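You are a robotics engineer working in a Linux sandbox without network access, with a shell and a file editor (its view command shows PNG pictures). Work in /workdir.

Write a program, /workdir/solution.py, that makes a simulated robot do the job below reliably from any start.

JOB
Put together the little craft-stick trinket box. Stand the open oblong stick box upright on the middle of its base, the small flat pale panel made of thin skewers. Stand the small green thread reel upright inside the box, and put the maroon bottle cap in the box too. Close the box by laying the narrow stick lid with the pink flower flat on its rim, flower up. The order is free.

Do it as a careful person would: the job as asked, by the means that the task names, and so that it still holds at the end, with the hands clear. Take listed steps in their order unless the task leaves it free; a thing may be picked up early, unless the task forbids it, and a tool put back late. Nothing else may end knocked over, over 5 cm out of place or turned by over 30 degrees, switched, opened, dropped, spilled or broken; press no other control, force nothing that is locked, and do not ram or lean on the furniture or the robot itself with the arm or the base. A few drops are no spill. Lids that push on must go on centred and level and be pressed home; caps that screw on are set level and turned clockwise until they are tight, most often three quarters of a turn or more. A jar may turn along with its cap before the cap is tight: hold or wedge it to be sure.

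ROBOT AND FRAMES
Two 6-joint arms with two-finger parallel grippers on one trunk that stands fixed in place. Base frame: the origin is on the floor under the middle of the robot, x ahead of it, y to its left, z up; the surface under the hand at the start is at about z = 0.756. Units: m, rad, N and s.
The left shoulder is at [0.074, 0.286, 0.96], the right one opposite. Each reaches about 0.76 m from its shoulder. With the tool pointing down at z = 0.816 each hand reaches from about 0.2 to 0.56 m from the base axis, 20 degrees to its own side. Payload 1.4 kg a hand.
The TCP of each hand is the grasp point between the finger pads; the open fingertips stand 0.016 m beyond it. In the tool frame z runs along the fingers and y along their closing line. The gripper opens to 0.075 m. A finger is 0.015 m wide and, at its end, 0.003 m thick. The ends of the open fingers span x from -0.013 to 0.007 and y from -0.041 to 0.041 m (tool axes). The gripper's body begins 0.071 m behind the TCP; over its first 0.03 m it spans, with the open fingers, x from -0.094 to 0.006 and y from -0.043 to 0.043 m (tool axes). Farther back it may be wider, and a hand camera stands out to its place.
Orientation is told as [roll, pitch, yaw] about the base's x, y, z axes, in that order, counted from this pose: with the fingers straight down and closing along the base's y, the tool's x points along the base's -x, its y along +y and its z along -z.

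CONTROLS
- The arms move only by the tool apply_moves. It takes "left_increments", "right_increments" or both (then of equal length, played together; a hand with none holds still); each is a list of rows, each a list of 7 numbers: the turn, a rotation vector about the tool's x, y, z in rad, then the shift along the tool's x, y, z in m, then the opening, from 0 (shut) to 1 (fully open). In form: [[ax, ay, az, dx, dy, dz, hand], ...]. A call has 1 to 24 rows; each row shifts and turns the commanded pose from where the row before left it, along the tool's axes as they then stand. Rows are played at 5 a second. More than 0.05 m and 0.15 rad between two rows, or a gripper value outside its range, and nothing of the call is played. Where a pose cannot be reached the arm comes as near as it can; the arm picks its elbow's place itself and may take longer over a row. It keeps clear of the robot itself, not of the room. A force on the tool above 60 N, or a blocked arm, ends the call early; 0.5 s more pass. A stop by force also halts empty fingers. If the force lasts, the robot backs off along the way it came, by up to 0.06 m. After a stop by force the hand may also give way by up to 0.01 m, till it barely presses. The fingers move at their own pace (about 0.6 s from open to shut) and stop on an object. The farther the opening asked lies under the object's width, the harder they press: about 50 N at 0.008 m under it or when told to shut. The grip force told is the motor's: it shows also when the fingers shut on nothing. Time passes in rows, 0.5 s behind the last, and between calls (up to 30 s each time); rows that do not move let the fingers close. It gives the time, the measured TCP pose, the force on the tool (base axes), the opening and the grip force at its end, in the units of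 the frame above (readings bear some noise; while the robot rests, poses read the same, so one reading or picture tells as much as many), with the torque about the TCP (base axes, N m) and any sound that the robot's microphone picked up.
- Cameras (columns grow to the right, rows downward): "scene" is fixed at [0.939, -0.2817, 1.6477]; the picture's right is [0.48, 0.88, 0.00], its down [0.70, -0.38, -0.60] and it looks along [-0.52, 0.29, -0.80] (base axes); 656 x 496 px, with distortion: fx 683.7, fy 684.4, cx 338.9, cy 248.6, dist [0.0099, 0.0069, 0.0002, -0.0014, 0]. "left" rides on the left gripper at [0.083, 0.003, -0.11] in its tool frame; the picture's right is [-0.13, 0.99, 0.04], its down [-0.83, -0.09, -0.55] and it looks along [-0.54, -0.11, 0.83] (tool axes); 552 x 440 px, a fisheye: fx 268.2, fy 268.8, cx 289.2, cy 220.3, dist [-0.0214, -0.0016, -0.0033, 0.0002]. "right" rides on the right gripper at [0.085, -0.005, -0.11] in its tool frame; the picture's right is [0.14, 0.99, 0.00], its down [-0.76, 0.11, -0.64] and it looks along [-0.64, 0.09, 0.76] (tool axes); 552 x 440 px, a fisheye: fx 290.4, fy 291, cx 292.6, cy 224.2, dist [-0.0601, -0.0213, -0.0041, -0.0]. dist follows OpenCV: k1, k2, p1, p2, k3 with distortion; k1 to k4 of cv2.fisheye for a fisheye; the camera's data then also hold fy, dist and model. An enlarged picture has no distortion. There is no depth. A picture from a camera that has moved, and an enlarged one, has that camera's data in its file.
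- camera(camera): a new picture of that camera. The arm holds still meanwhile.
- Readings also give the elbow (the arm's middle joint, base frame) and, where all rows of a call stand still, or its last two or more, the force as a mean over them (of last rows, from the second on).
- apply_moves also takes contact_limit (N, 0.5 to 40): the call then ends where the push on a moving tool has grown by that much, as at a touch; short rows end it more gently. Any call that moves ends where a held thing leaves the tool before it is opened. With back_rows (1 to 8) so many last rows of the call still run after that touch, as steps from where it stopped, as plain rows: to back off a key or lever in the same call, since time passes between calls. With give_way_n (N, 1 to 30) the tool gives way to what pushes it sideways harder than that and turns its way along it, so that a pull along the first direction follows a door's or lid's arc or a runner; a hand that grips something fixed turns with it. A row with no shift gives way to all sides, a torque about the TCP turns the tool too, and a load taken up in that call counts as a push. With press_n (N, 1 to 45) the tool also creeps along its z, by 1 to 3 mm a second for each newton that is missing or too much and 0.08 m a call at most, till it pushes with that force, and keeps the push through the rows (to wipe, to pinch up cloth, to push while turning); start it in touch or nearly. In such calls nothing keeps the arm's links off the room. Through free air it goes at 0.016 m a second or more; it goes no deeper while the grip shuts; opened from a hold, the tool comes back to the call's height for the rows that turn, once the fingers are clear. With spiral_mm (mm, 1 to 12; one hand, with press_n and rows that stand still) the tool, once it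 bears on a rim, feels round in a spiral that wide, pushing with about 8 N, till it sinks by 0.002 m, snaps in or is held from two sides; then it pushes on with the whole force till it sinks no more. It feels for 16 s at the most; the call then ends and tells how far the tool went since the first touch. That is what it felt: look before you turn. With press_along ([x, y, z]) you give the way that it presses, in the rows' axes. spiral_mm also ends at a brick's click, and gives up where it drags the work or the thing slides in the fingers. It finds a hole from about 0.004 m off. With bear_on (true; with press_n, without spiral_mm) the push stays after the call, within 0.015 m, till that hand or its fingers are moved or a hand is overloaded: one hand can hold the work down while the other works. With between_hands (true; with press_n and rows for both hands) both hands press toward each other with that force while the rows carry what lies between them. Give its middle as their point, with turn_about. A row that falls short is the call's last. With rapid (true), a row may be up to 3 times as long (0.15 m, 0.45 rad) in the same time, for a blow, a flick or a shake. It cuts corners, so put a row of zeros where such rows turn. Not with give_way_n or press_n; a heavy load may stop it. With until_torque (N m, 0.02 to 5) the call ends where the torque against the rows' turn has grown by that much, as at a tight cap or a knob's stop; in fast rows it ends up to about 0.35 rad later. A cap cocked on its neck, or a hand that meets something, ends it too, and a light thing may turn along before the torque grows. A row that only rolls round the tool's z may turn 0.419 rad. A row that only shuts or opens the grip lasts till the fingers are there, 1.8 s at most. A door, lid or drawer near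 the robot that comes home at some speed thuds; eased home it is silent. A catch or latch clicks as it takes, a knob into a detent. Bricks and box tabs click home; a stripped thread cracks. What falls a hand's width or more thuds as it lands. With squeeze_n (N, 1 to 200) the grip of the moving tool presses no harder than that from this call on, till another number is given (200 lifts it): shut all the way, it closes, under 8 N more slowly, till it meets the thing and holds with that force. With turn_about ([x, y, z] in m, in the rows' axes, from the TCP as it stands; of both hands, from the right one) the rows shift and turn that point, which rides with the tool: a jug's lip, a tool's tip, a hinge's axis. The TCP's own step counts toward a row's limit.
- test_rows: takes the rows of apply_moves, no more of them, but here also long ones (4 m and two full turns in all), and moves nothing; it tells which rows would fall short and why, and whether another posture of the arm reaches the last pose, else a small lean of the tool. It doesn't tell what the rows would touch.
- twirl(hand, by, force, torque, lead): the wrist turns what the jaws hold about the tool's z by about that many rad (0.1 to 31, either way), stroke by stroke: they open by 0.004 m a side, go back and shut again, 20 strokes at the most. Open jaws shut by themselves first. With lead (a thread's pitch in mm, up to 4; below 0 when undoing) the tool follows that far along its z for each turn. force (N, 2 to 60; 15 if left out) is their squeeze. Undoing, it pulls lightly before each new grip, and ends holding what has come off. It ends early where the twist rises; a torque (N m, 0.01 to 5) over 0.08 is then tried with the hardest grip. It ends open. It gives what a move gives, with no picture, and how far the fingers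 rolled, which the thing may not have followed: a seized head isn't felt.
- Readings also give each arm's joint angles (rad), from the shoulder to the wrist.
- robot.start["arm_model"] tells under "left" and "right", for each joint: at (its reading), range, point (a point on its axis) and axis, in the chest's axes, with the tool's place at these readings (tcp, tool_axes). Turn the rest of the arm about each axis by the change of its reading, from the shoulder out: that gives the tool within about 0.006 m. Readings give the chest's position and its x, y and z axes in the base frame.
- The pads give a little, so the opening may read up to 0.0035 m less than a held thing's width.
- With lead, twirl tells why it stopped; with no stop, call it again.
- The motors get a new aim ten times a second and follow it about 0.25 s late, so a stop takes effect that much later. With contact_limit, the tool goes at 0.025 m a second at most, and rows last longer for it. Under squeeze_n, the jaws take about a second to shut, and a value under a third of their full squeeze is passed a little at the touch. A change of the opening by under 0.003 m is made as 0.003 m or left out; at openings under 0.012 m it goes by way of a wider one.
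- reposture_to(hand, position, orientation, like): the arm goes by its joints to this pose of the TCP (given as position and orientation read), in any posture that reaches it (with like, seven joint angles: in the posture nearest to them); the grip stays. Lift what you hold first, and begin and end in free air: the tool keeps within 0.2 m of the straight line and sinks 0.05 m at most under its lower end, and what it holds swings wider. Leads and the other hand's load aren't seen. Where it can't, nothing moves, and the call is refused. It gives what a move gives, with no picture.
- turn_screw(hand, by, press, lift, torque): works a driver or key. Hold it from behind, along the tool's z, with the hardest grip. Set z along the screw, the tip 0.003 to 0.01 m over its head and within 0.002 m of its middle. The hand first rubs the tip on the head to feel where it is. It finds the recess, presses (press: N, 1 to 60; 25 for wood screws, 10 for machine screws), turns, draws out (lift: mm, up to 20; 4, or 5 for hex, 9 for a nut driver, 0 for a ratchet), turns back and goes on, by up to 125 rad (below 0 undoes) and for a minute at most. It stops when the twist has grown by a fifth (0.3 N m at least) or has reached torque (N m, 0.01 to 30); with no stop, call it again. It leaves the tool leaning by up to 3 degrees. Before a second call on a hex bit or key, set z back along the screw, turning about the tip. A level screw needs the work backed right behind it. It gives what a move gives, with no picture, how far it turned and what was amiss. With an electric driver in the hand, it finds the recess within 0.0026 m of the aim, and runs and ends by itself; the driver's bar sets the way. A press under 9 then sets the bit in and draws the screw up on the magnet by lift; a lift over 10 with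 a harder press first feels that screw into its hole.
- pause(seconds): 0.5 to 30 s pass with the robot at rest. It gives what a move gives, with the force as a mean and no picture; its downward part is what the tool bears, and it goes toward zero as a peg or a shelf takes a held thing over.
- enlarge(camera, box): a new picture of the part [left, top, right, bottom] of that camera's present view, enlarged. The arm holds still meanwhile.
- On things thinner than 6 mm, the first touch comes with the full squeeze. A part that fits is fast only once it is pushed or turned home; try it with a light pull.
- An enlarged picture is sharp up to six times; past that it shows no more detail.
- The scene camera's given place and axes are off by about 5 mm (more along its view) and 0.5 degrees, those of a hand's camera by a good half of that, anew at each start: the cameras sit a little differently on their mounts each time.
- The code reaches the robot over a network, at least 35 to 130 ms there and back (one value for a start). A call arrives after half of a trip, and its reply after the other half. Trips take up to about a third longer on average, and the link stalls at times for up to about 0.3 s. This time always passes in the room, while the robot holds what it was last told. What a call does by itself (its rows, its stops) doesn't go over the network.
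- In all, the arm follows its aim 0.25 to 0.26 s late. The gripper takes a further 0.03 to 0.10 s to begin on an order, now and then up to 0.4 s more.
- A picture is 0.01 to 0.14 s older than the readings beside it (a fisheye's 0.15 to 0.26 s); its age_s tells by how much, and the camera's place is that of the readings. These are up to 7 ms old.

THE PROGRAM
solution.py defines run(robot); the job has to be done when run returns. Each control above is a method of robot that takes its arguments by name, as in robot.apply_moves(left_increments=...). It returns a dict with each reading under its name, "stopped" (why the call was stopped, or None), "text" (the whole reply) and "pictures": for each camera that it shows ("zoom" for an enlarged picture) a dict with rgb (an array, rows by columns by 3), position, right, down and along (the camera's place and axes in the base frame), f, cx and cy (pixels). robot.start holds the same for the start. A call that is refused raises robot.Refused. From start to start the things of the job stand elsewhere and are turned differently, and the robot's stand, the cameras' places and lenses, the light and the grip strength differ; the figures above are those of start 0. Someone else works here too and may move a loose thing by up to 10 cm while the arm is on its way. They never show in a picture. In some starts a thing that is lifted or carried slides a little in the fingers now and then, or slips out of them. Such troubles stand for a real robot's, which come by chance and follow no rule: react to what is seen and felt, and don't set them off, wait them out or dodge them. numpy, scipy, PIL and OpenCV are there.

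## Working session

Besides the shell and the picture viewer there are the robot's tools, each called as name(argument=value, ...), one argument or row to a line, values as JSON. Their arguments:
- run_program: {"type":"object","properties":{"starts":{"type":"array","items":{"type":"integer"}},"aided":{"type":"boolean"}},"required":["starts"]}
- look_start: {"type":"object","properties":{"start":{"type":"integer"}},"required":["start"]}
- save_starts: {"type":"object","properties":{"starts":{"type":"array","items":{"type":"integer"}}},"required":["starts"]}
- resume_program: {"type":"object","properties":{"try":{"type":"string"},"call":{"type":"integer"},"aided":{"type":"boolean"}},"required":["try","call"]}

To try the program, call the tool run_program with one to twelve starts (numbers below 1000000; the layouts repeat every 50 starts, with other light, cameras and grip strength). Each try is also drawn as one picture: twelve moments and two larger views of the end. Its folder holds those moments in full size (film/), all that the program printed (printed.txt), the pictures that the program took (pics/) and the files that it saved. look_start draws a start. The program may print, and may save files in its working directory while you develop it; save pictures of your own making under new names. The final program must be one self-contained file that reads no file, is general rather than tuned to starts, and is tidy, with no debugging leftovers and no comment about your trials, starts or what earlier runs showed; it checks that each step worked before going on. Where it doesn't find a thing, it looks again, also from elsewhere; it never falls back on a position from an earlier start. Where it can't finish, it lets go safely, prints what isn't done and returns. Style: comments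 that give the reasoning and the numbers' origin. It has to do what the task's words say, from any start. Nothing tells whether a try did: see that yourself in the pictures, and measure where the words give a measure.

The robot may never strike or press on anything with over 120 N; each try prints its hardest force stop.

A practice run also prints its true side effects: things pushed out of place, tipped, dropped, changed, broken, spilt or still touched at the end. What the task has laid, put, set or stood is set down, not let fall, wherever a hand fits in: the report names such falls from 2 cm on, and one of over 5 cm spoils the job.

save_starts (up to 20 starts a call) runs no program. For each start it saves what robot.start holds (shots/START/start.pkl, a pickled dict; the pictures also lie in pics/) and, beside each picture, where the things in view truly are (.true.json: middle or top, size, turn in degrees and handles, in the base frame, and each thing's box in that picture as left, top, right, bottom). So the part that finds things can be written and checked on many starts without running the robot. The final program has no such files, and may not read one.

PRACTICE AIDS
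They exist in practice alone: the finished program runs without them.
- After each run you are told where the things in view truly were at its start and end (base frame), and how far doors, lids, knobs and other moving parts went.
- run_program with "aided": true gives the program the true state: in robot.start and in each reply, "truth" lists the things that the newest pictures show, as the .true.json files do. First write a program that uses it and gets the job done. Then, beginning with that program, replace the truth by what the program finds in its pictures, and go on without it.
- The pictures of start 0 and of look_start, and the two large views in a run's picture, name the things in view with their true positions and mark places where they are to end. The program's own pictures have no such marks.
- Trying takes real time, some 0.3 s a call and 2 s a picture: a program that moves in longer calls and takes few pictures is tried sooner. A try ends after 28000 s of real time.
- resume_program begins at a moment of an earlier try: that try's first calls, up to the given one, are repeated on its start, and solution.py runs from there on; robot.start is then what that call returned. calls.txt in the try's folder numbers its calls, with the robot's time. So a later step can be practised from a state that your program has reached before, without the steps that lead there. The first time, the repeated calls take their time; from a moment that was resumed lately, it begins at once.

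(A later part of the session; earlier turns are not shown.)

```bash
cd /workdir; cat src/a_head.py src/b_vision.py
```

```text
"""Puts the craft-stick trinket box together."""
from collections import Counter, namedtuple
from contextlib import suppress
from itertools import product

import cv2
import numpy as np
from scipy.spatial import ConvexHull
from scipy.spatial.transform import Rotation

MM = 0.001
DEG = np.pi / 180
UP = np.array([0.0, 0.0, 1.0])
NEVER = 1000.0  # the cost of what cannot be done
TABLE_LEVEL = 0.76  # within 1 cm; the hands' cameras tell the rest
WORK_AREA = np.array([(x, y, TABLE_LEVEL) for x in np.linspace(0.3, 0.65, 18) for y in np.linspace(-0.45, 0.45, 45)])


class Trouble(Exception):
    """A step did not work out; the job looks at the table again and goes on from what it sees."""


class Misgrip(Trouble):
    """The thing is where it should be, but this kind of grip does not get it."""


class Stuck(Exception):
    """There is no way to go on."""


# ---------------------------------------------------------------- poses (4 x 4 matrices)

def turn(vector):
    return cv2.Rodrigues(np.asarray(vector, float))[0]


def turn_of(R):
    return Rotation.from_matrix(R[:3, :3]).as_rotvec()


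def pose(place=(0, 0, 0), R=np.eye(3)):
    T = np.eye(4)
    T[:3, :3], T[:3, 3] = R, place
    return T


def flat(x, y, z=0.0, yaw=0.0):
    return pose((x, y, z), turn(UP * yaw))


def inv(T):
    return pose(-T[:3, :3].T @ T[:3, 3], T[:3, :3].T)


def apply(T, points):
    return np.asarray(points) @ T[:3, :3].T + T[:3, 3]


def carried(poses, points):
    """The points as each of a stack of poses places them."""
    return points @ poses[..., :3, :3].swapaxes(-1, -2) + poses[..., None, :3, 3]


def nudge(T, step):
    """T shifted by step[:3] and turned about its own origin by step[3:], along the outer axes."""
    return pose(T[:3, 3] + step[:3], turn(step[3:]) @ T[:3, :3])


def step_to(T, goal):
    return np.r_[goal[:3, 3] - T[:3, 3], turn_of(goal[:3, :3] @ T[:3, :3].T)]


def raised(T, height):
    return pose(T[:3, 3] + UP * height, T[:3, :3])


def yaw_of(T):
    return np.arctan2(T[1, 0] - T[0, 1], T[0, 0] + T[1, 1])


def tilt_of(T):
    return np.arccos(np.clip(T[2, 2], -1, 1))


def levelled(T):
    return flat(*T[:3, 3], yaw_of(T))


def apart(A, B):
    return np.linalg.norm(A[:2, 3] - B[:2, 3])


def wrap(angle, period=2 * np.pi):
    return (angle + period / 2) % period - period / 2


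def ramp(value, low, high):
    return np.clip((value - low) / (high - low), 0, 1)


# ---------------------------------------------------------------- pictures

class Picture:
    """A camera picture, white-balanced on the paper that covers the table, with its colour maps."""

    def __init__(self, data):
        self.data, self.f = data, data["f"]
        axes = np.c_[data["right"], data["down"], data["along"]]
        self.pose = pose(data["position"], Rotation.from_matrix(axes).as_matrix())
        self.size = np.array(data["rgb"].shape[1::-1])
        self.rgb = (data["rgb"] / self.paper_white(data["rgb"])).astype(np.float32)
        r, g, b = np.moveaxis(self.rgb, 2, 0)
        light = self.rgb.mean(2)
        level = light + 0.1
        colour = np.ptp(self.rgb, axis=2) / level
        # Differences over the light level hardly change in a shadow. Shaded paper keeps over
        # 0.4 of its light and under 0.2 of colour; the palest wood has 0.26 of colour.
        self.maps = {
            "yellow": (r + g) / 2 - b,
            "wood": ((r + g) / 2 - b) / level,
            "green": (g - r) / level + 0.3 * (1 - light),
            "red": (r + b / 2 - 1.5 * g) / level + 0.3 * (1 - light),
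            "pink": (r + b / 2 - 1.5 * g) / level,
            "dark": 1 - light,
            "paper": ramp(light, 0.3, 0.45) * ramp(colour, 0.3, 0.18),
        }

    def paper_white(self, rgb):
        """The usual colour of what is pale and light. In a view of the whole scene only the work
        area counts, since the arms are whiter than the paper."""
        spots = self.project(apply(inv(self.pose), WORK_AREA))
        columns, rows = spots[self.shows(spots)].astype(int).T
        overview = self.data.get("model") != "fisheye" and len(rows) > len(spots) / 2
        pixels = (rgb[rows, columns] if overview else rgb[::4, ::4].reshape(-1, 3)).astype(np.float32) + 1
        light = pixels.mean(1)
        pale = (pixels.max(1) < 1.35 * pixels.min(1)) & (light > 60)
        if pale.sum() < 50:
            return np.full(3, 220.0)
        return np.median(pixels[pale & (light >= np.percentile(light[pale], 60))], axis=0)

    def project(self, points):
        """Pixels of points given in the camera's axes."""
        x, y, z = np.moveaxis(points, -1, 0)
        dist = self.data.get("dist")
        if self.data.get("model") == "fisheye":
            r = np.hypot(x, y) + 1e-12
            angle = np.minimum(np.arctan2(r, z), 1.45)
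            scale = angle * np.polyval(np.r_[dist[::-1], 1], angle ** 2) / r
            x, y = x * scale, y * scale
        else:
            x, y = x / np.maximum(z, MM), y / np.maximum(z, MM)
            if dist is not None:
                k1, k2, p1, p2, k3 = dist
                r2 = np.minimum(x * x + y * y, 1)
                scale = 1 + r2 * (k1 + r2 * (k2 + r2 * k3))
                x, y = (x * scale + 2 * p1 * x * y + p2 * (r2 + 2 * x * x),
                        y * scale + 2 * p2 * x * y + p1 * (r2 + 2 * y * y))
        return np.stack([self.data["cx"] + self.f * x, self.data["cy"] + self.data.get("fy", self.f) * y], -1)

    def shows(self, pixels, border=4):
        return ((pixels > border) & (pixels < self.size - 1 - border)).all(-1)


def sample(image, pixels):
    return cv2.remap(image, pixels.astype(np.float32), None, cv2.INTER_LINEAR, borderMode=cv2.BORDER_REPLICATE)


# ---------------------------------------------------------------- outlines of the things

def stroke(a, b, out, colour, count, trim=0.0, drop=0.0):
    """Outline points from a to b (mm), each as (near, far, out, along, colour). `out` points
    away from the thing. An upright side shows its foot (`near`, lower by `drop`) as the outline
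    where it faces the camera, and its top (`far`) where it faces away."""
    a, b = np.array(a, float), np.array(b, float)
    length = np.linalg.norm(b - a)
    along = (b - a) / length
    return [(a + along * s - UP * drop, a + along * s, out, along, colour)
            for s in np.linspace(trim, length - trim, count)]


def line(a, b, low, high, colour, count, trim=0.0):
    """The level edge of an upright side, the thing on its left."""
    out = np.cross(np.r_[b, 0] - np.r_[a, 0], UP)
    return stroke((*a, high), (*b, high), out / np.linalg.norm(out), colour, count, trim, high - low)


def arc(centre, radius, low, high, colour, count, span=(0, 360), taper=0.0):
    angles = np.linspace(*span, count, endpoint=span[1] - span[0] < 360) * DEG
    return [((*(centre + (radius - taper) * n), low), (*(centre + radius * n), high), (*n, 0), (-n[1], n[0], 0), colour)
            for n in np.c_[np.cos(angles), np.sin(angles)]]


def ring(centre, radius, height, count):
    return [edge[1] for edge in arc(centre, radius, height, height, None, count)]


def prism(corners, low, high):
    return [(x, y, z) for x, y, *_ in corners for z in (low, high)]


def solid(points):
    """The faces of the convex body round these points (mm)."""
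    return np.unique(ConvexHull(np.array(points, float) * MM).equations.round(9), axis=0)


def hidden(eye, points, faces, margin=0.0):
    """Which points a convex body hides from the eye."""
    slope = (points - eye) @ faces[:, :3].T
    meet = (margin - faces[:, :3] @ eye - faces[:, 3]) / np.where(np.abs(slope) < 1e-12, 1e-12, slope)
    return np.where(slope < 0, meet, 0).max(-1).clip(0) < np.where(slope < 0, 1, meet).min(-1).clip(None, 1)


class Outline:
    """Edges of a thing in its own frame, with those of its parts that can hide them. `sheet`
    holds the edges of a thin sheet over those parts, which shows only from 15 degrees above it."""

    def __init__(self, edges, parts=(), sheet=()):
        near, far, self.normal, self.along, self.colour = map(np.array, zip(*edges, *sheet))
        self.near, self.far, self.parts, self.thin = near * MM, far * MM, parts, slice(len(edges), None)

    def seen_from(self, eye):
        """The outline's points, each with its outward direction and its direction along the edge."""
        side = self.far - self.near
        outward = self.normal - UP * ((side * self.normal).sum(1) / np.maximum(side[:, 2], 1e-9))[:, None]
        return np.where((((eye - self.near) * outward).sum(1) > 0)[:, None], self.near, self.far), self.normal, self.along

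    def in_view(self, seen, blockers, margin=2 * MM):
        """Which edge points nothing hides; `seen` and the blockers' poses are in the camera's axes."""
        eye = inv(seen)[:3, 3]
        points = self.seen_from(eye)[0]
        clear = np.ones(len(points), bool)
        for faces in self.parts:
            clear &= ~hidden(eye, points, faces)
        rays, upward = eye - points[self.thin], np.cross(self.normal[self.thin], self.along[self.thin])
        clear[self.thin] = (rays * upward).sum(1) > np.sin(15 * DEG) * np.linalg.norm(rays, axis=1)
        for place, faces in blockers:
            clear &= ~hidden(inv(place)[:3, 3], apply(inv(place) @ seen, points), faces, margin)
        return clear


class LyingSpool(Outline):
    """The outline of a spool that lies along x is made anew for each eye: of each flange the
    half that stands against the background, and the two lines where the view grazes the thread."""

    def __init__(self, flange, thread, length, colour):
        self.shape = flange, thread, length / 2, colour
        super().__init__(self.edges(UP))

    def edges(self, eye):
        flange, thread, half, colour = self.shape
        x, y, z = eye / MM - UP * flange
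        graze, edges = np.arccos(thread / max(np.hypot(y, z), flange)), []
        for end in (-1, 1):
            rim = np.linspace(graze, 2 * np.pi - graze, 20) if end * x > half else np.linspace(-graze, graze, 20)
            out, *spokes = ((0, np.sin(a), np.cos(a)) for a in np.arctan2(y, z) + np.r_[end * graze, rim[1:-1]])
            middle = UP * flange + thread * np.array(out)
            edges += stroke(middle - (half, 0, 0), middle + (half, 0, 0), out, colour, 8, 3.5)
            for spoke in np.array(spokes):
                point = (end * half, 0, flange) + flange * spoke
                edges.append((point, point, ((end, 0, 0) + spoke) / np.sqrt(2), np.cross(spoke, (1, 0, 0)), colour))
        return edges

    def seen_from(self, eye):
        return Outline(self.edges(eye)).seen_from(eye)


# ---------------------------------------------------------------- finding an outline in a picture

def search(picture, thing, view, rest, extent, blockers, on_paper, cell=2 * MM, count=3):
    """The best poses, with their scores, of a thing that lies as high and as slanted as the pose
    `rest`, within +-extent of it and turned any way. `view` leads to the camera's axes. The picture
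    is redrawn from above at each height at which the thing has edges, so that trying a place is
    only a shift of these drawings."""
    plane, pad = levelled(rest), int(np.ceil((thing.radius + 16 * MM) / cell))
    slant, seen = inv(plane) @ rest, view @ plane
    nx, ny = (int(e / cell) for e in extent)
    grid = np.stack(np.meshgrid(np.arange(-nx - pad, nx + pad + 1), np.arange(-ny - pad, ny + pad + 1),
                                [0], indexing="ij"), -1)[:, :, 0] * cell
    blur = max(0.5, 0.4 * cell * picture.f / np.linalg.norm(seen[:3, 3]))
    layers, drawings = {}, {}

    def colour_at(colour, point):
        level = round(point[2] / cell)
        if level not in layers:
            points = apply(seen, grid + UP * level * cell)
            pixels = picture.project(points)
            layers[level] = pixels, picture.shows(pixels)
            for place, faces in blockers:
                layers[level][1][hidden(inv(place)[:3, 3], apply(inv(place), points), faces, 3 * MM)] = False
        if (colour, level) not in drawings:
            pixels, shown = layers[level]
            values = sample(cv2.GaussianBlur(picture.maps[colour], (0, 0), blur), pixels)
            drawings[colour, level] = np.where(shown, values, np.float32("nan"))
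        i, j = np.round(point[:2] / cell).astype(int) + pad
        return drawings[colour, level][i:i + 2 * nx + 1, j:j + 2 * ny + 1]

    # What is hidden (NaN) counts neither much for nor much against a place. The edges and each
    # group of patches are factors of the score, so none of them can make up for another.
    scores, outline = [], thing.outline if on_paper else thing.marks
    for yaw in thing.yaws:
        spin = flat(0, 0, 0, yaw) @ slant
        points, normals, _ = outline.seen_from(inv(seen @ spin)[:3, 3])
        use = np.flatnonzero(outline.in_view(seen @ spin, ()))[::2]
        score = np.zeros((2 * nx + 1, 2 * ny + 1), np.float32)
        for point, out, colour in zip(apply(spin, points[use]), apply(spin, normals[use]), outline.colour[use]):
            step = colour_at(colour, point - 3 * MM * out) - colour_at(colour, point + 3 * MM * out)
            score += np.where(np.isnan(step), 0.3, np.clip(step / 0.16, -1, 1)) / len(use)
        for colour, none, full, points in thing.patches:
            if on_paper or colour != "paper":
                values = np.array([colour_at(colour, point) for point in apply(spin, np.array(points) * MM)])
                score *= np.where(np.isnan(values), 0.7, ramp(values, none, full)).mean(0)
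        scores.append(score)
    best, best_yaw, found = np.max(scores, 0), np.argmax(scores, 0), []
    for _ in range(count):
        i, j = np.unravel_index(best.argmax(), best.shape)
        found.append((best[i, j], plane @ flat((i - nx) * cell, (j - ny) * cell, 0, thing.yaws[best_yaw[i, j]]) @ slant))
        best[np.hypot(*np.ogrid[-i:2 * nx + 1 - i, -j:2 * ny + 1 - j]) * cell < 0.6 * thing.radius] = -1
    return [(score, place) for score, place in found if score > 0.15]


class Edges:
    """The colour steps that a picture has within `reach` of an outline."""

    def __init__(self, picture, outline, seen, reach, blockers):
        self.picture, (self.points, *ways) = picture, outline.seen_from(inv(seen)[:3, 3])
        pixels, outside, beside = (picture.project(apply(seen, self.points + 0.1 * MM * way)) for way in (0, *ways))
        along = (beside - pixels) / (np.linalg.norm(beside - pixels, axis=1, keepdims=True) + 1e-12)
        self.across = np.c_[along[:, 1], -along[:, 0]]
        self.across *= np.sign(((outside - pixels) * self.across).sum(1, keepdims=True))
        self.visible = picture.shows(pixels) & outline.in_view(seen, blockers)
        self.pixel = np.median(np.linalg.norm(apply(seen, self.points), axis=1)) / picture.f

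        # The thing's own colour, averaged over half the reach on either side (which evens out
        # the stripes of skewers and sticks), picks the step ...
        width, most = max(2, round(max(1.2 * MM, reach / 2) / self.pixel)), max(3, round(reach / self.pixel))
        offsets = np.arange(-most - width - 3, most + width + 4)
        lanes = [(pixels + k * max(1, 0.4 * MM / self.pixel) * along)[:, None] + offsets[:, None] * self.across[:, None]
                 for k in (-1, 0, 1)]
        profile = np.zeros(lanes[0].shape[:2], np.float32)
        for colour in set(outline.colour):
            own = outline.colour == colour
            profile[own] = np.mean([sample(picture.maps[colour], lane[own]) for lane in lanes], 0)
        step = cv2.filter2D(profile, -1, np.r_[np.ones(width), 0, -np.ones(width)][None] / width)
        rows = np.arange(len(step))
        at = (step * np.exp(-0.5 * (offsets / (1.2 * most)) ** 2) * (np.abs(offsets) <= most)).argmax(1)
        self.weight = ramp(step[rows, at], 0.04, 0.12) * self.visible

        # ... and the steepest change between the two colours that meet there places it finely.
        at = np.clip(at, width + 3, len(offsets) - width - 4)
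        rgb = np.mean([sample(picture.rgb, lane) for lane in lanes], 0)
        blend = np.einsum("nsc,nc->ns", rgb, rgb[rows, at - width] - rgb[rows, at + width])
        slope = cv2.filter2D(blend, -1, np.array([[0.5, 1, 0, -1, -0.5]])).clip(0)
        slope_near = slope * (np.abs(np.arange(len(offsets)) - at[:, None]) <= max(2, width // 2 + 1))
        at = np.clip(slope_near.argmax(1), 1, len(offsets) - 2)
        a, b, c = (slope[rows, at + k] for k in (-1, 0, 1))
        shift = offsets[at] + np.clip(0.5 * (c - a) / np.maximum(2 * b - a - c, 1e-6), -1, 1)
        self.pixels = pixels + shift[:, None] * self.across

    def misfit(self, seen):
        return ((self.picture.project(apply(seen, self.points)) - self.pixels) * self.across).sum(1) * self.pixel


def spread(*sigmas):
    return np.diag(np.square(sigmas))


def fit(picture, outline, view, guess, doubt, blockers=(), reaches=(7, 5, 3, 2, 1.2, 1.2), step=np.zeros(6)):
    """Lays an outline on the picture's edges. `view` leads from the frame of `guess` to the
    camera's axes; `doubt` is the covariance of the step from the guess to the truth. Returns the
    pose, its covariance and the share of the visible outline that lies on an edge."""
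    prior = np.linalg.inv(doubt)
    for reach in np.minimum(np.array(reaches) * MM, MM + 2 * np.sqrt(doubt[0, 0])):
        edges = Edges(picture, outline, view @ nudge(guess, step), reach, blockers)
        misfit, *nearby = (edges.misfit(view @ nudge(guess, step + d)) for d in np.eye(7, 6, -1) * 1e-5)
        slopes = (nearby - misfit).T / 1e-5
        for power in (1, 2, 2, 2):
            trust = (1 + (misfit / max(reach / 4, 0.7 * edges.pixel)) ** 2) ** -power
            weight = edges.weight * trust / max(0.5 * MM, 1.5 * edges.pixel) ** 2
            certainty = slopes.T @ (slopes * weight[:, None]) + prior
            step = step - np.linalg.solve(certainty, slopes.T @ (weight * misfit) + prior @ step)
            misfit = edges.misfit(view @ nudge(guess, step))
    good = (np.abs(misfit) < max(0.6 * MM, edges.pixel)) & (edges.weight > 0.5)
    # A few visible points fit anywhere, so at least 30 % of the outline counts as visible.
    return nudge(guess, step), np.linalg.inv(certainty), good.sum() / max(edges.visible.sum(), 0.3 * len(good))


def fit_thoroughly(picture, outline, view, guess, doubt, blockers):
    """A fit that explains only a part of the outline may be caught with the rest out of reach of
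    its edges, so it is tried again from further along the two ways that this part leaves most open."""
    best = place, after, share = fit(picture, outline, view, guess, doubt, blockers)
    scale = np.repeat([1, np.abs(outline.far).max() / 2], 3)
    ways = np.linalg.eigh(after * np.outer(scale, scale))[1].T / scale
    for way, length in ((-1, 5), (-1, -5), (-1, 11), (-1, -11), (-2, 5), (-2, -5)) if 0.3 < share < 0.85 else ():
        start = step_to(guess, place) + ways[way] * length * MM
        other = fit(picture, outline, view, guess, doubt, blockers, (4, 3, 2, 1.2, 1.2), start)
        if other[2] > max(best[2], share + 0.1, 0.6):
            best = other
    return best


class Camera:
    def __init__(self, robot, name):
        self.robot, self.name = robot, name
        self.lens = Picture(robot.start["pictures"][name])

    def whole(self):
        return Picture(self.robot.camera(camera=self.name)["pictures"][self.name])

    def close_up(self, points, margin):
        """An enlarged picture round these points (camera's axes), with some paper about them."""
        pixels = self.lens.project(points).clip(0, self.lens.size)
        middle = (pixels.min(0) + pixels.max(0)) / 2
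        half = np.ptp(pixels, axis=0).max() / 2 + self.lens.f * margin / np.linalg.norm(points.mean(0))
        half = np.clip(half, self.lens.size[1] / 12, self.lens.size[1] / 2)
        middle = middle.clip(half, self.lens.size - half)
        box = [int(v) for v in np.r_[middle - half, middle + half]]
        return Picture(self.robot.enlarge(camera=self.name, box=box)["pictures"]["zoom"])
```

```bash
cd /workdir; cat src/c_things.py src/d_arm.py
```

```text
# ---------------------------------------------------------------- the things (mm, measured in enlarged pictures)
# Each frame has its origin under the middle of the thing, x along its length and z up.

class Thing:
    """`patches` are points that should have a colour, as (map, none, full, points); `body` is a
    list of point sets whose hulls fill the thing; `spin` is the turn after which it looks alike;
    `marks` is the part of the outline that needs no paper behind it."""

    def __init__(self, name, outline, patches, body, spin, marks=None):
        self.name, self.outline, self.patches, self.spin, self.marks = name, outline, patches, spin, marks or outline
        self.solids = [solid(part) for part in body]
        self.body = [np.array(part) * MM for part in body]
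        self.corners = np.vstack(self.body)
        self.radius, self.height = np.hypot(*self.corners.T[:2]).max(), self.corners[:, 2].max()
        self.yaws = np.arange(0, spin, 8 * DEG) if spin else [0.0]
        grid = np.mgrid[-64:65:8, -64:65:8, 1:2].reshape(3, -1).T * MM
        self.footprint = np.vstack([self.corners, grid[(grid @ self.solids[0][:, :3].T + self.solids[0][:, 3] < 0).all(1)]])


def sides(corners):
    return zip(corners, corners[1:] + corners[:1])


# The box is a little wider at its +x end. Its long rim sticks lie on the short ones.
BOX_OUTSIDE = [(-50.5, -29.5), (44.8, -35.0), (49.8, 35.0), (-44.3, 29.7)]
BOX_INSIDE = [(-41.1, -21.5), (37.1, -26.0), (40.7, 25.9), (-36.5, 21.5)]
BOX_FLOOR, BOX_SEAT, BOX_TOP = 9.0, 43.8, 45.3
BOX_WELL = solid(prism(BOX_INSIDE, -100, 200))
BOX_WALLS = [solid(prism(outer + inner, 0, BOX_TOP)) for outer, inner in zip(sides(BOX_OUTSIDE), sides(BOX_INSIDE))]


def make_box():
    edges = []
    for k, (outer, inner) in enumerate(zip(sides(BOX_OUTSIDE), sides(BOX_INSIDE))):
        top, count = (BOX_SEAT, 14) if k % 2 else (BOX_TOP, 22)
        edges += line(*outer, top - 1.4, top, "yellow", count, 9.5)
        edges += line(*inner[::-1], top - 0.4, top, "yellow", count, 2)
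    for x, y in ((-41.0, 25.3), (47.3, 30.3), (-47.5, -25.6), (41.7, -30.5)):
        edges += arc((x, y), 4.5, BOX_TOP - 1.4, BOX_TOP, "yellow", 5, np.array([-50, 50]) + 180 * (x < 0))
    rim = [edge[1] for side in sides(list((np.array(BOX_OUTSIDE) + BOX_INSIDE) / 2))
           for edge in line(*side, BOX_TOP, BOX_TOP, None, 5, 5)]
    inside = [(x, y, BOX_TOP) for x in (-25, 0, 25) for y in (-12, 12)]
    return Thing("box", Outline(edges), [("yellow", 0.15, 0.3, rim), ("paper", 1, 0, inside)],
                 [prism(BOX_OUTSIDE, 0, BOX_TOP)], 2 * np.pi)


PANEL_CORNERS = [(-55.8, 40.0), (-51.5, -39.9), (55.8, -40.0), (51.5, 39.9)]
PANEL_TOP = 7.0


def make_panel():
    edges = []
    # Cross sticks stand out near the ends of the long sides, so those stretches are left out.
    for side, low, high, trim in zip(sides(PANEL_CORNERS), (3.2, 4.6) * 2, (6.0, 5.8) * 2, (4, 16) * 2):
        edges += line(*side, low, high, "wood", 24, trim)
    inside = [(x, y, 6) for x in (-42, -14, 14, 42) for y in (-28, 0, 28)]
    around = [(x, y, 6) for x in (-64, 64) for y in (-25, 0, 25)] + [(x, y, 6) for x in (-35, 0, 35) for y in (-49, 49)]
    return Thing("panel", Outline(edges), [("wood", 0.1, 0.22, inside), ("paper", 0, 1, around)],
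                 [prism(PANEL_CORNERS, 0, PANEL_TOP)], np.pi)


FLOWER = 30.8, 9.1
FLOWER_PLANE = pose((*FLOWER, 18.0), turn((22 * DEG, 0, 0)))


def petals():
    """Five round petals, each without the stretch that a ribbon covers."""
    edges, R = [], FLOWER_PLANE[:3, :3]
    for angle, span in zip(57.7 + 72 * np.arange(5), ((-15, 53), (-60, 60), (-20, 80), (-80, 10), (-80, 25))):
        edges += arc(13.5 * turn(UP * angle * DEG)[:2, 0], 8.3, -0.35, 0.35, "pink", 7, angle + np.array(span))
    return [(*apply(FLOWER_PLANE, [near, far]), R @ out, R @ along, colour) for near, far, out, along, colour in edges]


def make_lid():
    """A plate of sticks 1.7 thick with a pink stripe at either end and a brown disc at the wide
    one; the flower stands over the disc, and a stick lies aslant along the +y side."""
    edges = line((-45, -17.5), (45, -23), 0.1, 1.7, "wood", 26, 9) + line((45, 22.2), (-45, 17.9), 0.1, 1.7, "wood", 22, 1)
    for across in (-1, -1 / 3, 1 / 3, 1):
        edges += arc((-44.6, 13.3 * across + 0.2), 4.3, 0.1, 1.7, "wood", 5, (130, 230))
        if across > -1:
            edges += arc((46.5, 18.3 * across - 0.4), 4.3, 0.1, 1.7, "wood", 5, (-50, 50))
    stripes = line((-41.2, -15.5), (-37.6, 19.5), 3.7, 2.8, "pink", 14, 1.2)  # a stick lies on this edge
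    for a, b, count in (((-42.2, 20.4), (-44.7, -16.4), 14), ((-37.9, 20.5), (-42.2, 20.7), 3),
                        ((-44.5, -16.7), (-40.5, -17.2), 3), ((-17.1, 7.4), (-20.6, 3.2), 4),
                        ((42.2, -12.5), (40.3, -26.9), 6), ((40.3, -26.7), (46.8, -27.8), 4),
                        ((46.3, -27.5), (48.3, -12.0), 6)):
        stripes += line(a, b, 2.1, 2.4, "pink", count, 1.2)
    flower = [*apply(FLOWER_PLANE, prism(ring((0, 0), 22, 0, 12), 0, 3.3))]
    stick = prism([(-36, 22), (-36, 12), (4, 8), (4, 19)], 2, 7)
    disc = prism(ring((20.8, 1.8), 23.5, 0, 12), 2.5, 4.6)
    plate = prism([(-49, -17.5), (51, -24), (51, 22.2), (-49, 20.5)], 0, 3)
    colours = [("pink", 0.05, 0.2, ring(FLOWER, 12, 19, 10)),
               ("wood", 0.1, 0.25, [(x, y, 2) for x in (-35, -22, -9) for y in (-12, 0)]),
               ("paper", 0, 1, [(x, y, 1) for x in (-40, -15) for y in (-27, 29)])]
    parts = [solid(flower + [(4, 13, 18), (52, 30, 20)]), solid(stick), solid(disc)]
    return Thing("lid", Outline(edges + stripes, parts, petals()), colours, [plate, flower], 2 * np.pi,
                 Outline(stripes, parts, petals()))


def make_round(name, colour, radius, height, taper):
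    """In the box the glossy side of reel and cap mirrors the floor, and only the top stands out."""
    colours = [(colour, 0.2, 0.4, ring((0, 0), 12, height - 2, 12)), ("paper", 0, 1, ring((0, 0), 28, height / 2, 12))]
    whole = Outline(arc((0, 0), radius, 0.2, height - 0.2, colour, 60, taper=taper))
    top = Outline(arc((0, 0), radius, height - 0.6, height - 0.2, colour, 60))
    return Thing(name, whole, colours, [prism(ring((0, 0), radius, 0, 12), 0, height)], 0, top)


def make_fallen_reel():
    colours = [("green", 0.2, 0.4, [(x, y, 16) for x in (-6, 0, 6) for y in (-10, -4, 4, 10)]),
               ("paper", 0, 1, ring((0, 0), 30, 16, 12))]
    body = [(x, y, z) for x in (-10, 10) for y, z, _ in ring((0, 16), 16, 0, 12)]
    return Thing("fallen reel", LyingSpool(16.0, 13.7, 20.0, "green"), colours, [body], np.pi)


BOX, PANEL, LID, FALLEN_REEL = make_box(), make_panel(), make_lid(), make_fallen_reel()
REEL, CAP = make_round("reel", "green", 16.0, 20.0, 0.1), make_round("cap", "red", 17.5, 12.0, 0.9)


def forms(thing):
    """The ways in which a thing may lie."""
    return (REEL, FALLEN_REEL) if thing is REEL else (thing,)


# ---------------------------------------------------------------- the hand's shape (mm, tool axes)
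# Seen from the side a finger is a triangle with a flat tip 12 wide: its edge on the camera's
# side is straight and the other one slants. It thickens with the height above the tip.

TIP = np.array([2.0, 0.0, 16.0]) * MM
FULL_GAP = 0.075
FINGER_HEIGHTS, FINGER_BACKS, FINGER_THICKNESS = (0, 29, 53, 72), (-5, -31, -53, -94), (2.7, 7.9, 17.3, 24)


def finger_section(height, side):
    back, thick = (np.interp(height, FINGER_HEIGHTS, v) for v in (FINGER_BACKS, FINGER_THICKNESS))
    return [(x, side * y, 16 - height) for x in (7, back) for y in (0, thick)]


FINGER_SOLIDS = [(side, solid(finger_section(low, side) + finger_section(high, side)))
                 for side in (-1, 1) for low, high in zip(FINGER_HEIGHTS, FINGER_HEIGHTS[1:])]
PALM = prism([(7, 45), (7, -45), (-94, -45), (-94, 45)], -56, -85)
PALM_SOLID = solid(PALM)


def finger_points(gap, heights):
    return np.vstack([np.array(finger_section(h, side)) * MM + (0, side * gap / 2, 0) for h in heights for side in (-1, 1)])


def hand_points(gap):
    """Points on the fingers, the palm, and the camera with its bar."""
    camera = [(45, 0, -114), (91, 13, -103), (91, -13, -103), (107, 13, -119), (107, -13, -119)]
    return np.vstack([finger_points(gap, (0, 10, 20, 35, 53, 72)), np.array(PALM[::2] + camera) * MM])


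def finger_outline(gap):
    """The fingers' edges as the hand's camera sees them."""
    edges = []
    for side in (-1, 1):
        def at(x, thick, height):
            return x, side * (gap / MM / 2 + thick), 16 - height
        edges += stroke(at(7, 2.1, 0), at(7, 7.2, 28), (0, side, 0), "dark", 16, 1.5)
        edges += stroke(at(7, 8.7, 32), at(7, 17, 52), (0, side, 0), "dark", 8, 1)
        edges += stroke(at(-7.6, 0, 2), at(-35, 0, 42), (0, -side, 0), "dark", 16, 2)
        edges += stroke(at(-7.6, 0, 0.7), at(7, 0, 0.7), (0, -side, 0), "dark", 5, 3)
        edges += stroke(at(7, 0.3, 1.8), at(7, 1.8, 1.8), (0, 0, 1), "dark", 3)
    return Outline(edges)


def hand_pose(point, yaw, lean):
    """The tool's pose with its fingertips over `point`, their lowest corner at its height.
    A lean points the fingers outward along `yaw`, which adds reach and lowers the camera."""
    R = turn(UP * yaw) @ turn([0, -lean, 0]) @ np.diag([-1.0, 1.0, -1.0])
    return pose(point + UP * 5 * MM * abs(np.sin(lean)) - R @ TIP, R)


def heading(T):
    return np.arctan2(-T[0, 1], T[1, 1])


# ---------------------------------------------------------------- an arm

ROW_SHIFT, ROW_TURN, ROWS_A_CALL = 0.045, 0.14, 24  # just within what apply_moves takes
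# Link lengths, from the joints' axes in robot.start["arm_model"].
SHOULDER_OUT, UPPER_ARM, FOREARM, FOREARM_BEND, WRIST_LINK = 0.020, 0.264, 0.2522, 0.240, 0.074
LONGEST_SPAN = UPPER_ARM + FOREARM - 8 * MM  # any straighter, the elbow no longer follows its command
WRIST_IN_TOOL = np.array([-0.044, 0.0, -0.1663])
# Measured by stepping each joint to and fro (rad): friction makes it trail its command by SLACK,
# the arm's weight adds SAG, and each step comes out longer or shorter by about SCATTER.
SLACK, SAG = np.array([4.5, 13.5, 6, 6, 8, 6]) * 1e-3, np.array([0, 3.5, 2, 0, 0, 0]) * 1e-3
SCATTER = np.array([0.7, 2, 3, 2.5, 1.5, 1.5]) * 1e-3
# The wrist's joints are off by some 2 degrees each (pitch, swing, roll); sag and the mounting of
# hand and arm add smaller tilts. These offsets are learnt from things that lie level.
OFFSET_DOUBT = spread(*np.array([2.5, 2.5, 2, 0.5, 0.4, 0.4, 0.4, 0.4]) * DEG)


class Arm:
    """One arm with its camera. `read` is the tool's pose by the motors, `tool` the same with the
    tilt put right that the camera has shown, and `command` the pose last asked for."""

    def __init__(self, robot, side):
        self.robot, self.side, self.camera = robot, side, Camera(robot, side)
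        start = robot.start
        self.shoulder = np.add(start["chest position"], [*start["arm_model"][side]["point"][0][:2], 0])
        self.offsets, self.offset_doubt = np.zeros(8), OFFSET_DOUBT
        self.take(start)
        self.command, self.opening, self.ways = self.read, 1.0, np.zeros(6)
        self.view = self.given_view = inv(self.camera.lens.pose) @ self.read
        self.calibration = 0.4  # the best share of the fingers' outline found so far
        # The bias leads from where the scene camera sees a thing to where this arm finds it.
        self.bias, self.bias_known = np.zeros(3), False
        self.load, self.grip, self.held, self.hold_gap = None, None, None, None

    def take(self, reply):
        R = Rotation.from_euler("xyz", reply[self.side + "_orientation"]).as_matrix() @ np.diag([-1.0, 1.0, -1.0])
        self.read, self.gap = pose(reply[self.side + "_position"], R), reply[self.side + "_finger_gap"]

    @property
    def tool(self):
        return nudge(self.read, np.r_[0, 0, 0, self.tilt_model(self.read) @ self.offsets])

    def as_read(self, T):
        """Tool poses as the motors would read them (the small turn is taken to second order)."""
        tilt, read = (self.tilt_model(T) @ self.offsets)[..., None], T.copy()
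        first = np.cross(tilt, T[..., :3, :3], axis=-2)
        read[..., :3, :3] += np.cross(tilt, first, axis=-2) / 2 - first
        return read

    # -- reach

    def posture(self, T):
        """For tool poses: the wrist's place from the shoulder, the arm's outward direction, the
        pitch joints' axis, the direction of the link before the wrist, the distance that upper
        arm and forearm span, and the forearm's angle from the vertical."""
        wrist = T[..., :3, 3] + T[..., :3, :3] @ WRIST_IN_TOOL - self.shoulder
        out = wrist * [1, 1, 0] / np.linalg.norm(wrist[..., :2], axis=-1, keepdims=True)
        axis = np.cross(UP, out)
        link = T[..., :3, 2] - axis * (T[..., :3, 2] * axis).sum(-1, keepdims=True)
        link /= np.linalg.norm(link, axis=-1, keepdims=True)
        span = wrist - WRIST_LINK * link - SHOULDER_OUT * out
        length = np.linalg.norm(span, axis=-1)
        bend = np.arccos(((FOREARM ** 2 + length ** 2 - UPPER_ARM ** 2) / (2 * FOREARM * length)).clip(-1, 0.998))
        return wrist, out, axis, link, length, np.arctan2((span * out).sum(-1), span[..., 2]) + bend

    def jacobian(self, T):
        """How each of the six joints shifts and turns the tool."""
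        wrist, out, axis, link, _, forearm = self.posture(T)
        fourth = wrist - WRIST_LINK * link
        elbow = fourth - FOREARM * (out * np.sin(forearm) + UP * np.cos(forearm))
        axes = np.array([UP, axis, axis, axis, np.cross(axis, link), T[:3, 2]])
        levers = T[:3, 3] - self.shoulder - np.array([0 * out, SHOULDER_OUT * out, elbow, fourth, wrist, wrist])
        return np.c_[np.cross(axes, levers), axes].T

    def margins(self, T):
        """For poses as read: the reach that is left (m), and the angle to the nearest stop of a wrist joint."""
        _, out, axis, link, length, forearm = self.posture(T)
        pitch = wrap(np.arctan2((link * out).sum(-1), link[..., 2]) - forearm - FOREARM_BEND)
        unrolled = np.cross(axis, link)
        roll = np.arctan2((unrolled * T[..., :3, 1]).sum(-1), (unrolled * T[..., :3, 0]).sum(-1))
        return LONGEST_SPAN - length, np.minimum(88 * DEG - np.abs(pitch), 118 * DEG - np.abs(roll))

    def reaches(self, T):
        return min(self.margins(self.as_read(T))) > 0

    def strain(self, hands):
        """Cost of working at these poses (in the scene camera's frame) and 3 cm over them."""
        hands = self.as_read(pose(self.bias) @ hands)
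        camera_x = hands[..., 0, 3] + hands[..., 0, :3] @ np.array([0.107, 0, -0.119])
        near = np.minimum(np.linalg.norm(self.posture(hands)[0][..., :2], axis=-1), camera_x)
        low = self.margins(hands)
        hands[..., 2, 3] += 30 * MM
        reach, angle = np.minimum(low, self.margins(hands))
        cost = 3 * ramp(reach, 40 * MM, 0) ** 2 + 2 * ramp(angle, 15 * DEG, 3 * DEG) ** 2 + 2 * ramp(near, 0.24, 0.19)
        return np.where((reach < 0) | (angle < 3 * DEG) | (near < 0.19), NEVER, cost)

    def within_reach(self, T):
        """T, drawn toward the shoulder as far as is needed to reach it."""
        for _ in range(40):
            if self.reaches(T):
                break
            T = pose(T[:3, 3] - 2 * MM * self.posture(T)[1], T[:3, :3])
        return T

    def parking(self, eye):
        """A pose out of the other arm's way, swung aside just so far that the arm (a slab 40 cm
        long and 33 cm high) hides least of the table from this eye."""
        slab = solid(prism([(-50, -60), (400, -60), (400, 60), (-50, 60)], -20, 330))
        frames = [flat(*self.shoulder, np.sign(self.shoulder[1]) * swing * DEG) for swing in (65, 85, 105, 125)]
        frame = min(frames, key=lambda T: hidden(apply(inv(T), eye), apply(inv(T), WORK_AREA), slab).sum())
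        return hand_pose(apply(frame, (0.29, 0, 0)), yaw_of(frame), 0)

    # -- moving

    def play(self, poses, **options):
        """Leads the commanded pose through these poses, one a row where the rows' limits allow."""
        path = [self.command]
        for goal in poses:
            start, step = path[-1], step_to(path[-1], goal)
            count = int(max(np.linalg.norm(step[:3]) / ROW_SHIFT, np.linalg.norm(step[3:]) / ROW_TURN)) + 1
            path += [nudge(start, step * (k + 1) / count) for k in range(count)]
        for first in range(0, len(path) - 1, ROWS_A_CALL):
            part = path[first:first + ROWS_A_CALL + 1]
            rows = [inv(before) @ after for before, after in zip(part, part[1:])]
            options[self.side + "_increments"] = [np.r_[turn_of(row), row[:3, 3], self.opening].tolist() for row in rows]
            reply = self.robot.apply_moves(**options)
            self.take(reply)
            self.command = self.read if reply["stopped"] else part[-1]
            if reply["stopped"]:
                raise Trouble(f"the {self.side} arm stopped: {reply['stopped']}")

    def route(self, start, goal, stride):
        """Poses from start to goal that swing about the shoulder and keep the wrist's roll off its stops."""
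        ends = []
        for T in (start, goal):
            x, y, z = T[:3, 3] - self.shoulder
            bearing = np.arctan2(y, x)
            ends.append(np.r_[np.hypot(x, y), z, bearing, bearing + wrap(heading(T) - bearing),
                              turn_of(turn(-UP * heading(T)) @ T[:3, :3] @ np.diag([-1.0, 1.0, -1.0]))])
        change = ends[1] - ends[0]
        count = int(max(np.linalg.norm(goal[:3, 3] - start[:3, 3]), np.linalg.norm(change[3:]) / 4) * 1.2 / stride) + 2
        return [pose(self.shoulder + (r * np.cos(bearing), r * np.sin(bearing), z),
                     turn(UP * yaw) @ turn(lean) @ np.diag([-1.0, 1.0, -1.0]))
                for r, z, bearing, yaw, *lean in np.linspace(*ends, count)]

    def lead(self):
        """By how much each joint's command is ahead of it, apart from the sag."""
        return np.linalg.solve(self.jacobian(self.read), step_to(self.read, self.command)) + SAG

    def glide(self, path):
        """Follows a path, with each joint's command ahead by its slack in the way that it turns."""
        lead, last, commands = self.lead(), self.read, []
        for T in self.as_read(np.array(path)):
            jacobian = self.jacobian(T)
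            lead = np.clip(lead + 2 * np.linalg.solve(jacobian, step_to(last, T)), -SLACK, SLACK)
            commands.append(nudge(T, jacobian @ (lead - SAG)))
            last = T
        self.unlearn_tilt(0.4)
        self.play(commands)
        self.ways = np.sign(self.lead())

    def centre(self):
        """What has to be in the right place (tool axes): the load, or else the fingertips. A slant
        in the fingers that lifts the load's edge by under 2 mm does no harm, and is not made up for."""
        if not self.load:
            return pose(TIP)
        back, most = turn_of(inv(self.grip.hand @ self.held)) * (1, 1, 0), 2 * MM / self.load.radius
        return self.held @ pose(R=turn(back * most / max(np.linalg.norm(back), most)))

    def correct(self, goal):
        """One short step toward the goal. Every joint that moves adds its scatter, and one that
        turns back (against its last way) far more, so the step uses only the joints that pay."""
        centre, effect = self.centre(), self.jacobian(self.read)
        effect[:3] += np.cross(effect[3:].T, self.tool[:3, :3] @ centre[:3, 3]).T
        # Height matters half as much as the place, and a degree as much as 0.6 mm.
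        weights = np.array([1, 1, 0.5, 0.035, 0.035, 0.035])
        miss, effect = weights * step_to(self.tool @ centre, self.within_reach(goal) @ centre), weights[:, None] * effect

        def error(want):
            scatter = np.where(want * self.ways < 0, SLACK / 2, SCATTER * (want != 0))
            return np.sum((effect @ want - miss) ** 2) + np.sum((effect * scatter) ** 2)

        want = min((np.linalg.lstsq(effect * used, miss, rcond=None)[0] * used for used in product((0, 1), repeat=6)), key=error)
        # Part of the present lead is chance, so it is blended with the usual one. Against
        # something in the way the push thus levels off at four times the step.
        lead, usual = self.lead(), SLACK * np.sign(want)
        more = np.where(want * self.ways < 0, 0.8 * usual - lead, 0.25 * (usual - lead) * (want != 0))
        self.ways = np.where(want == 0, self.ways, np.sign(want))
        step = self.jacobian(self.command) @ (want + more)
        count = int(np.linalg.norm(miss[:3] / weights[:3]) / (8 * MM)) + 1
        self.unlearn_tilt(0.05)
        self.play([nudge(self.command, step * (k + 1) / count) for k in range(count)])

    def rise(self, *heights):
        start = self.tool
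        self.glide([self.within_reach(raised(start, height)) for height in heights])

    def pressure(self):
        """How far the command lies below the tool, beyond what friction accounts for (about 1.3 N a mm)."""
        lead = self.lead()
        return -self.jacobian(self.read)[2] @ (lead - lead.clip(-SLACK, SLACK))

    def set_gap(self, gap, **options):
        """Moves the fingers and waits until they are there or stand still."""
        self.opening = float(np.clip(gap / FULL_GAP, 0, 1))
        for _ in range(3):
            before = self.gap
            self.play([self.command] * 2, **options)
            if abs(self.gap - gap) < 0.2 * MM or abs(self.gap - before) < 0.3 * MM:
                break

    def holds(self):
        """Whether the fingers are still as far apart as the load keeps them."""
        if self.load and self.gap < max(self.hold_gap - 6 * MM, 0.3 * MM):
            self.load = None
        return self.load is not None

    # -- seeing

    def blockers(self, with_load=True):
        """What hides the table from the hand's camera, as (pose in the camera's axes, faces)."""
        parts = [(self.view @ pose((0, side * self.gap / 2, 0)), faces) for side, faces in FINGER_SOLIDS]
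        if self.load and with_load:
            parts += [(self.view @ self.held, faces) for faces in self.load.solids]
        return parts + [(self.view, PALM_SOLID)]

    def calibrate(self):
        """The camera's given place on the hand is off by some mm; the open fingers show by how much."""
        if self.calibration > 0.9:
            return
        outline = finger_outline(self.gap)
        picture = self.camera.close_up(apply(self.given_view, outline.far), 12 * MM)
        shift, _, share = fit(picture, outline, self.given_view, pose(), spread(*[4 * MM] * 3, *[0.3 * DEG] * 3),
                              reaches=(9, 7, 5, 4, 3, 2, 1.2, 1.2))
        note("calibrate", self.side, shift[:3, 3] / MM, share, picture=picture, items=[(outline, self.given_view @ shift)])
        if share > self.calibration:
            self.view, self.calibration = self.given_view @ shift, share

    def prospect(self, thing, place, tool):
        """How well the camera would see a thing with the tool at this pose: the share of its
        outline that shows at over 8 degrees, and by about how much its place would be left open.
        An edge fixes the thing only across the view of it, to 0.3 mm for some 20 points."""
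        seen, lens, outline = self.view @ inv(tool) @ place, self.camera.lens, thing.outline
        rays = inv(seen)[:3, 3] - outline.far
        shown = lens.shows(lens.project(apply(seen, outline.far)), 30) & outline.in_view(seen, self.blockers())
        shown &= rays[:, 2] > np.sin(8 * DEG) * np.linalg.norm(rays, axis=1)
        across = np.cross(rays, outline.along)
        slopes = (np.c_[across, np.cross(outline.far, across)] / np.linalg.norm(across, axis=1, keepdims=True))[shown]
        certainty = slopes.T @ slopes / (1.3 * MM) ** 2 + np.linalg.inv(spread(*np.repeat([8 * MM, 2 * DEG], 3)))
        return shown.mean(), np.sqrt(np.linalg.inv(certainty)[:2, :2].trace())

    def tilt_model(self, T):
        """How each of the offsets turns the tool."""
        wrist, _, axis, link, _, _ = self.posture(T)
        stretch = (np.linalg.norm(wrist[..., :2], axis=-1, keepdims=True) - 0.45) / 0.1
        x, y, z = np.moveaxis(T[..., :3, :3], -1, 0)
        return np.stack([axis, np.cross(axis, link), z, axis * stretch, x, y, 0 * x + (1, 0, 0), 0 * x + (0, 1, 0)], -1)

    def tilt_doubt(self):
        """Covariance of the tool's tilt, with 0.4 degrees for what the offsets do not explain."""
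        model = self.tilt_model(self.read)[:2]
        return model @ self.offset_doubt @ model.T + spread(0.4 * DEG, 0.4 * DEG)

    def learn_tilt(self, seeming_tilt, doubt_after):
        """A level thing that seems tilted tells the tool's tilt (a Kalman step)."""
        doubt = self.tilt_doubt()
        gain = self.offset_doubt @ self.tilt_model(self.read)[:2].T @ np.linalg.inv(doubt)
        self.offsets = self.offsets - gain @ seeming_tilt
        self.offset_doubt = self.offset_doubt - gain @ (doubt - doubt_after) @ gain.T

    def unlearn_tilt(self, share):
        """The wrist's gears have up to 5 degrees of play, which a move or a touch may take up."""
        self.offset_doubt = self.offset_doubt + share * (OFFSET_DOUBT - self.offset_doubt)
```

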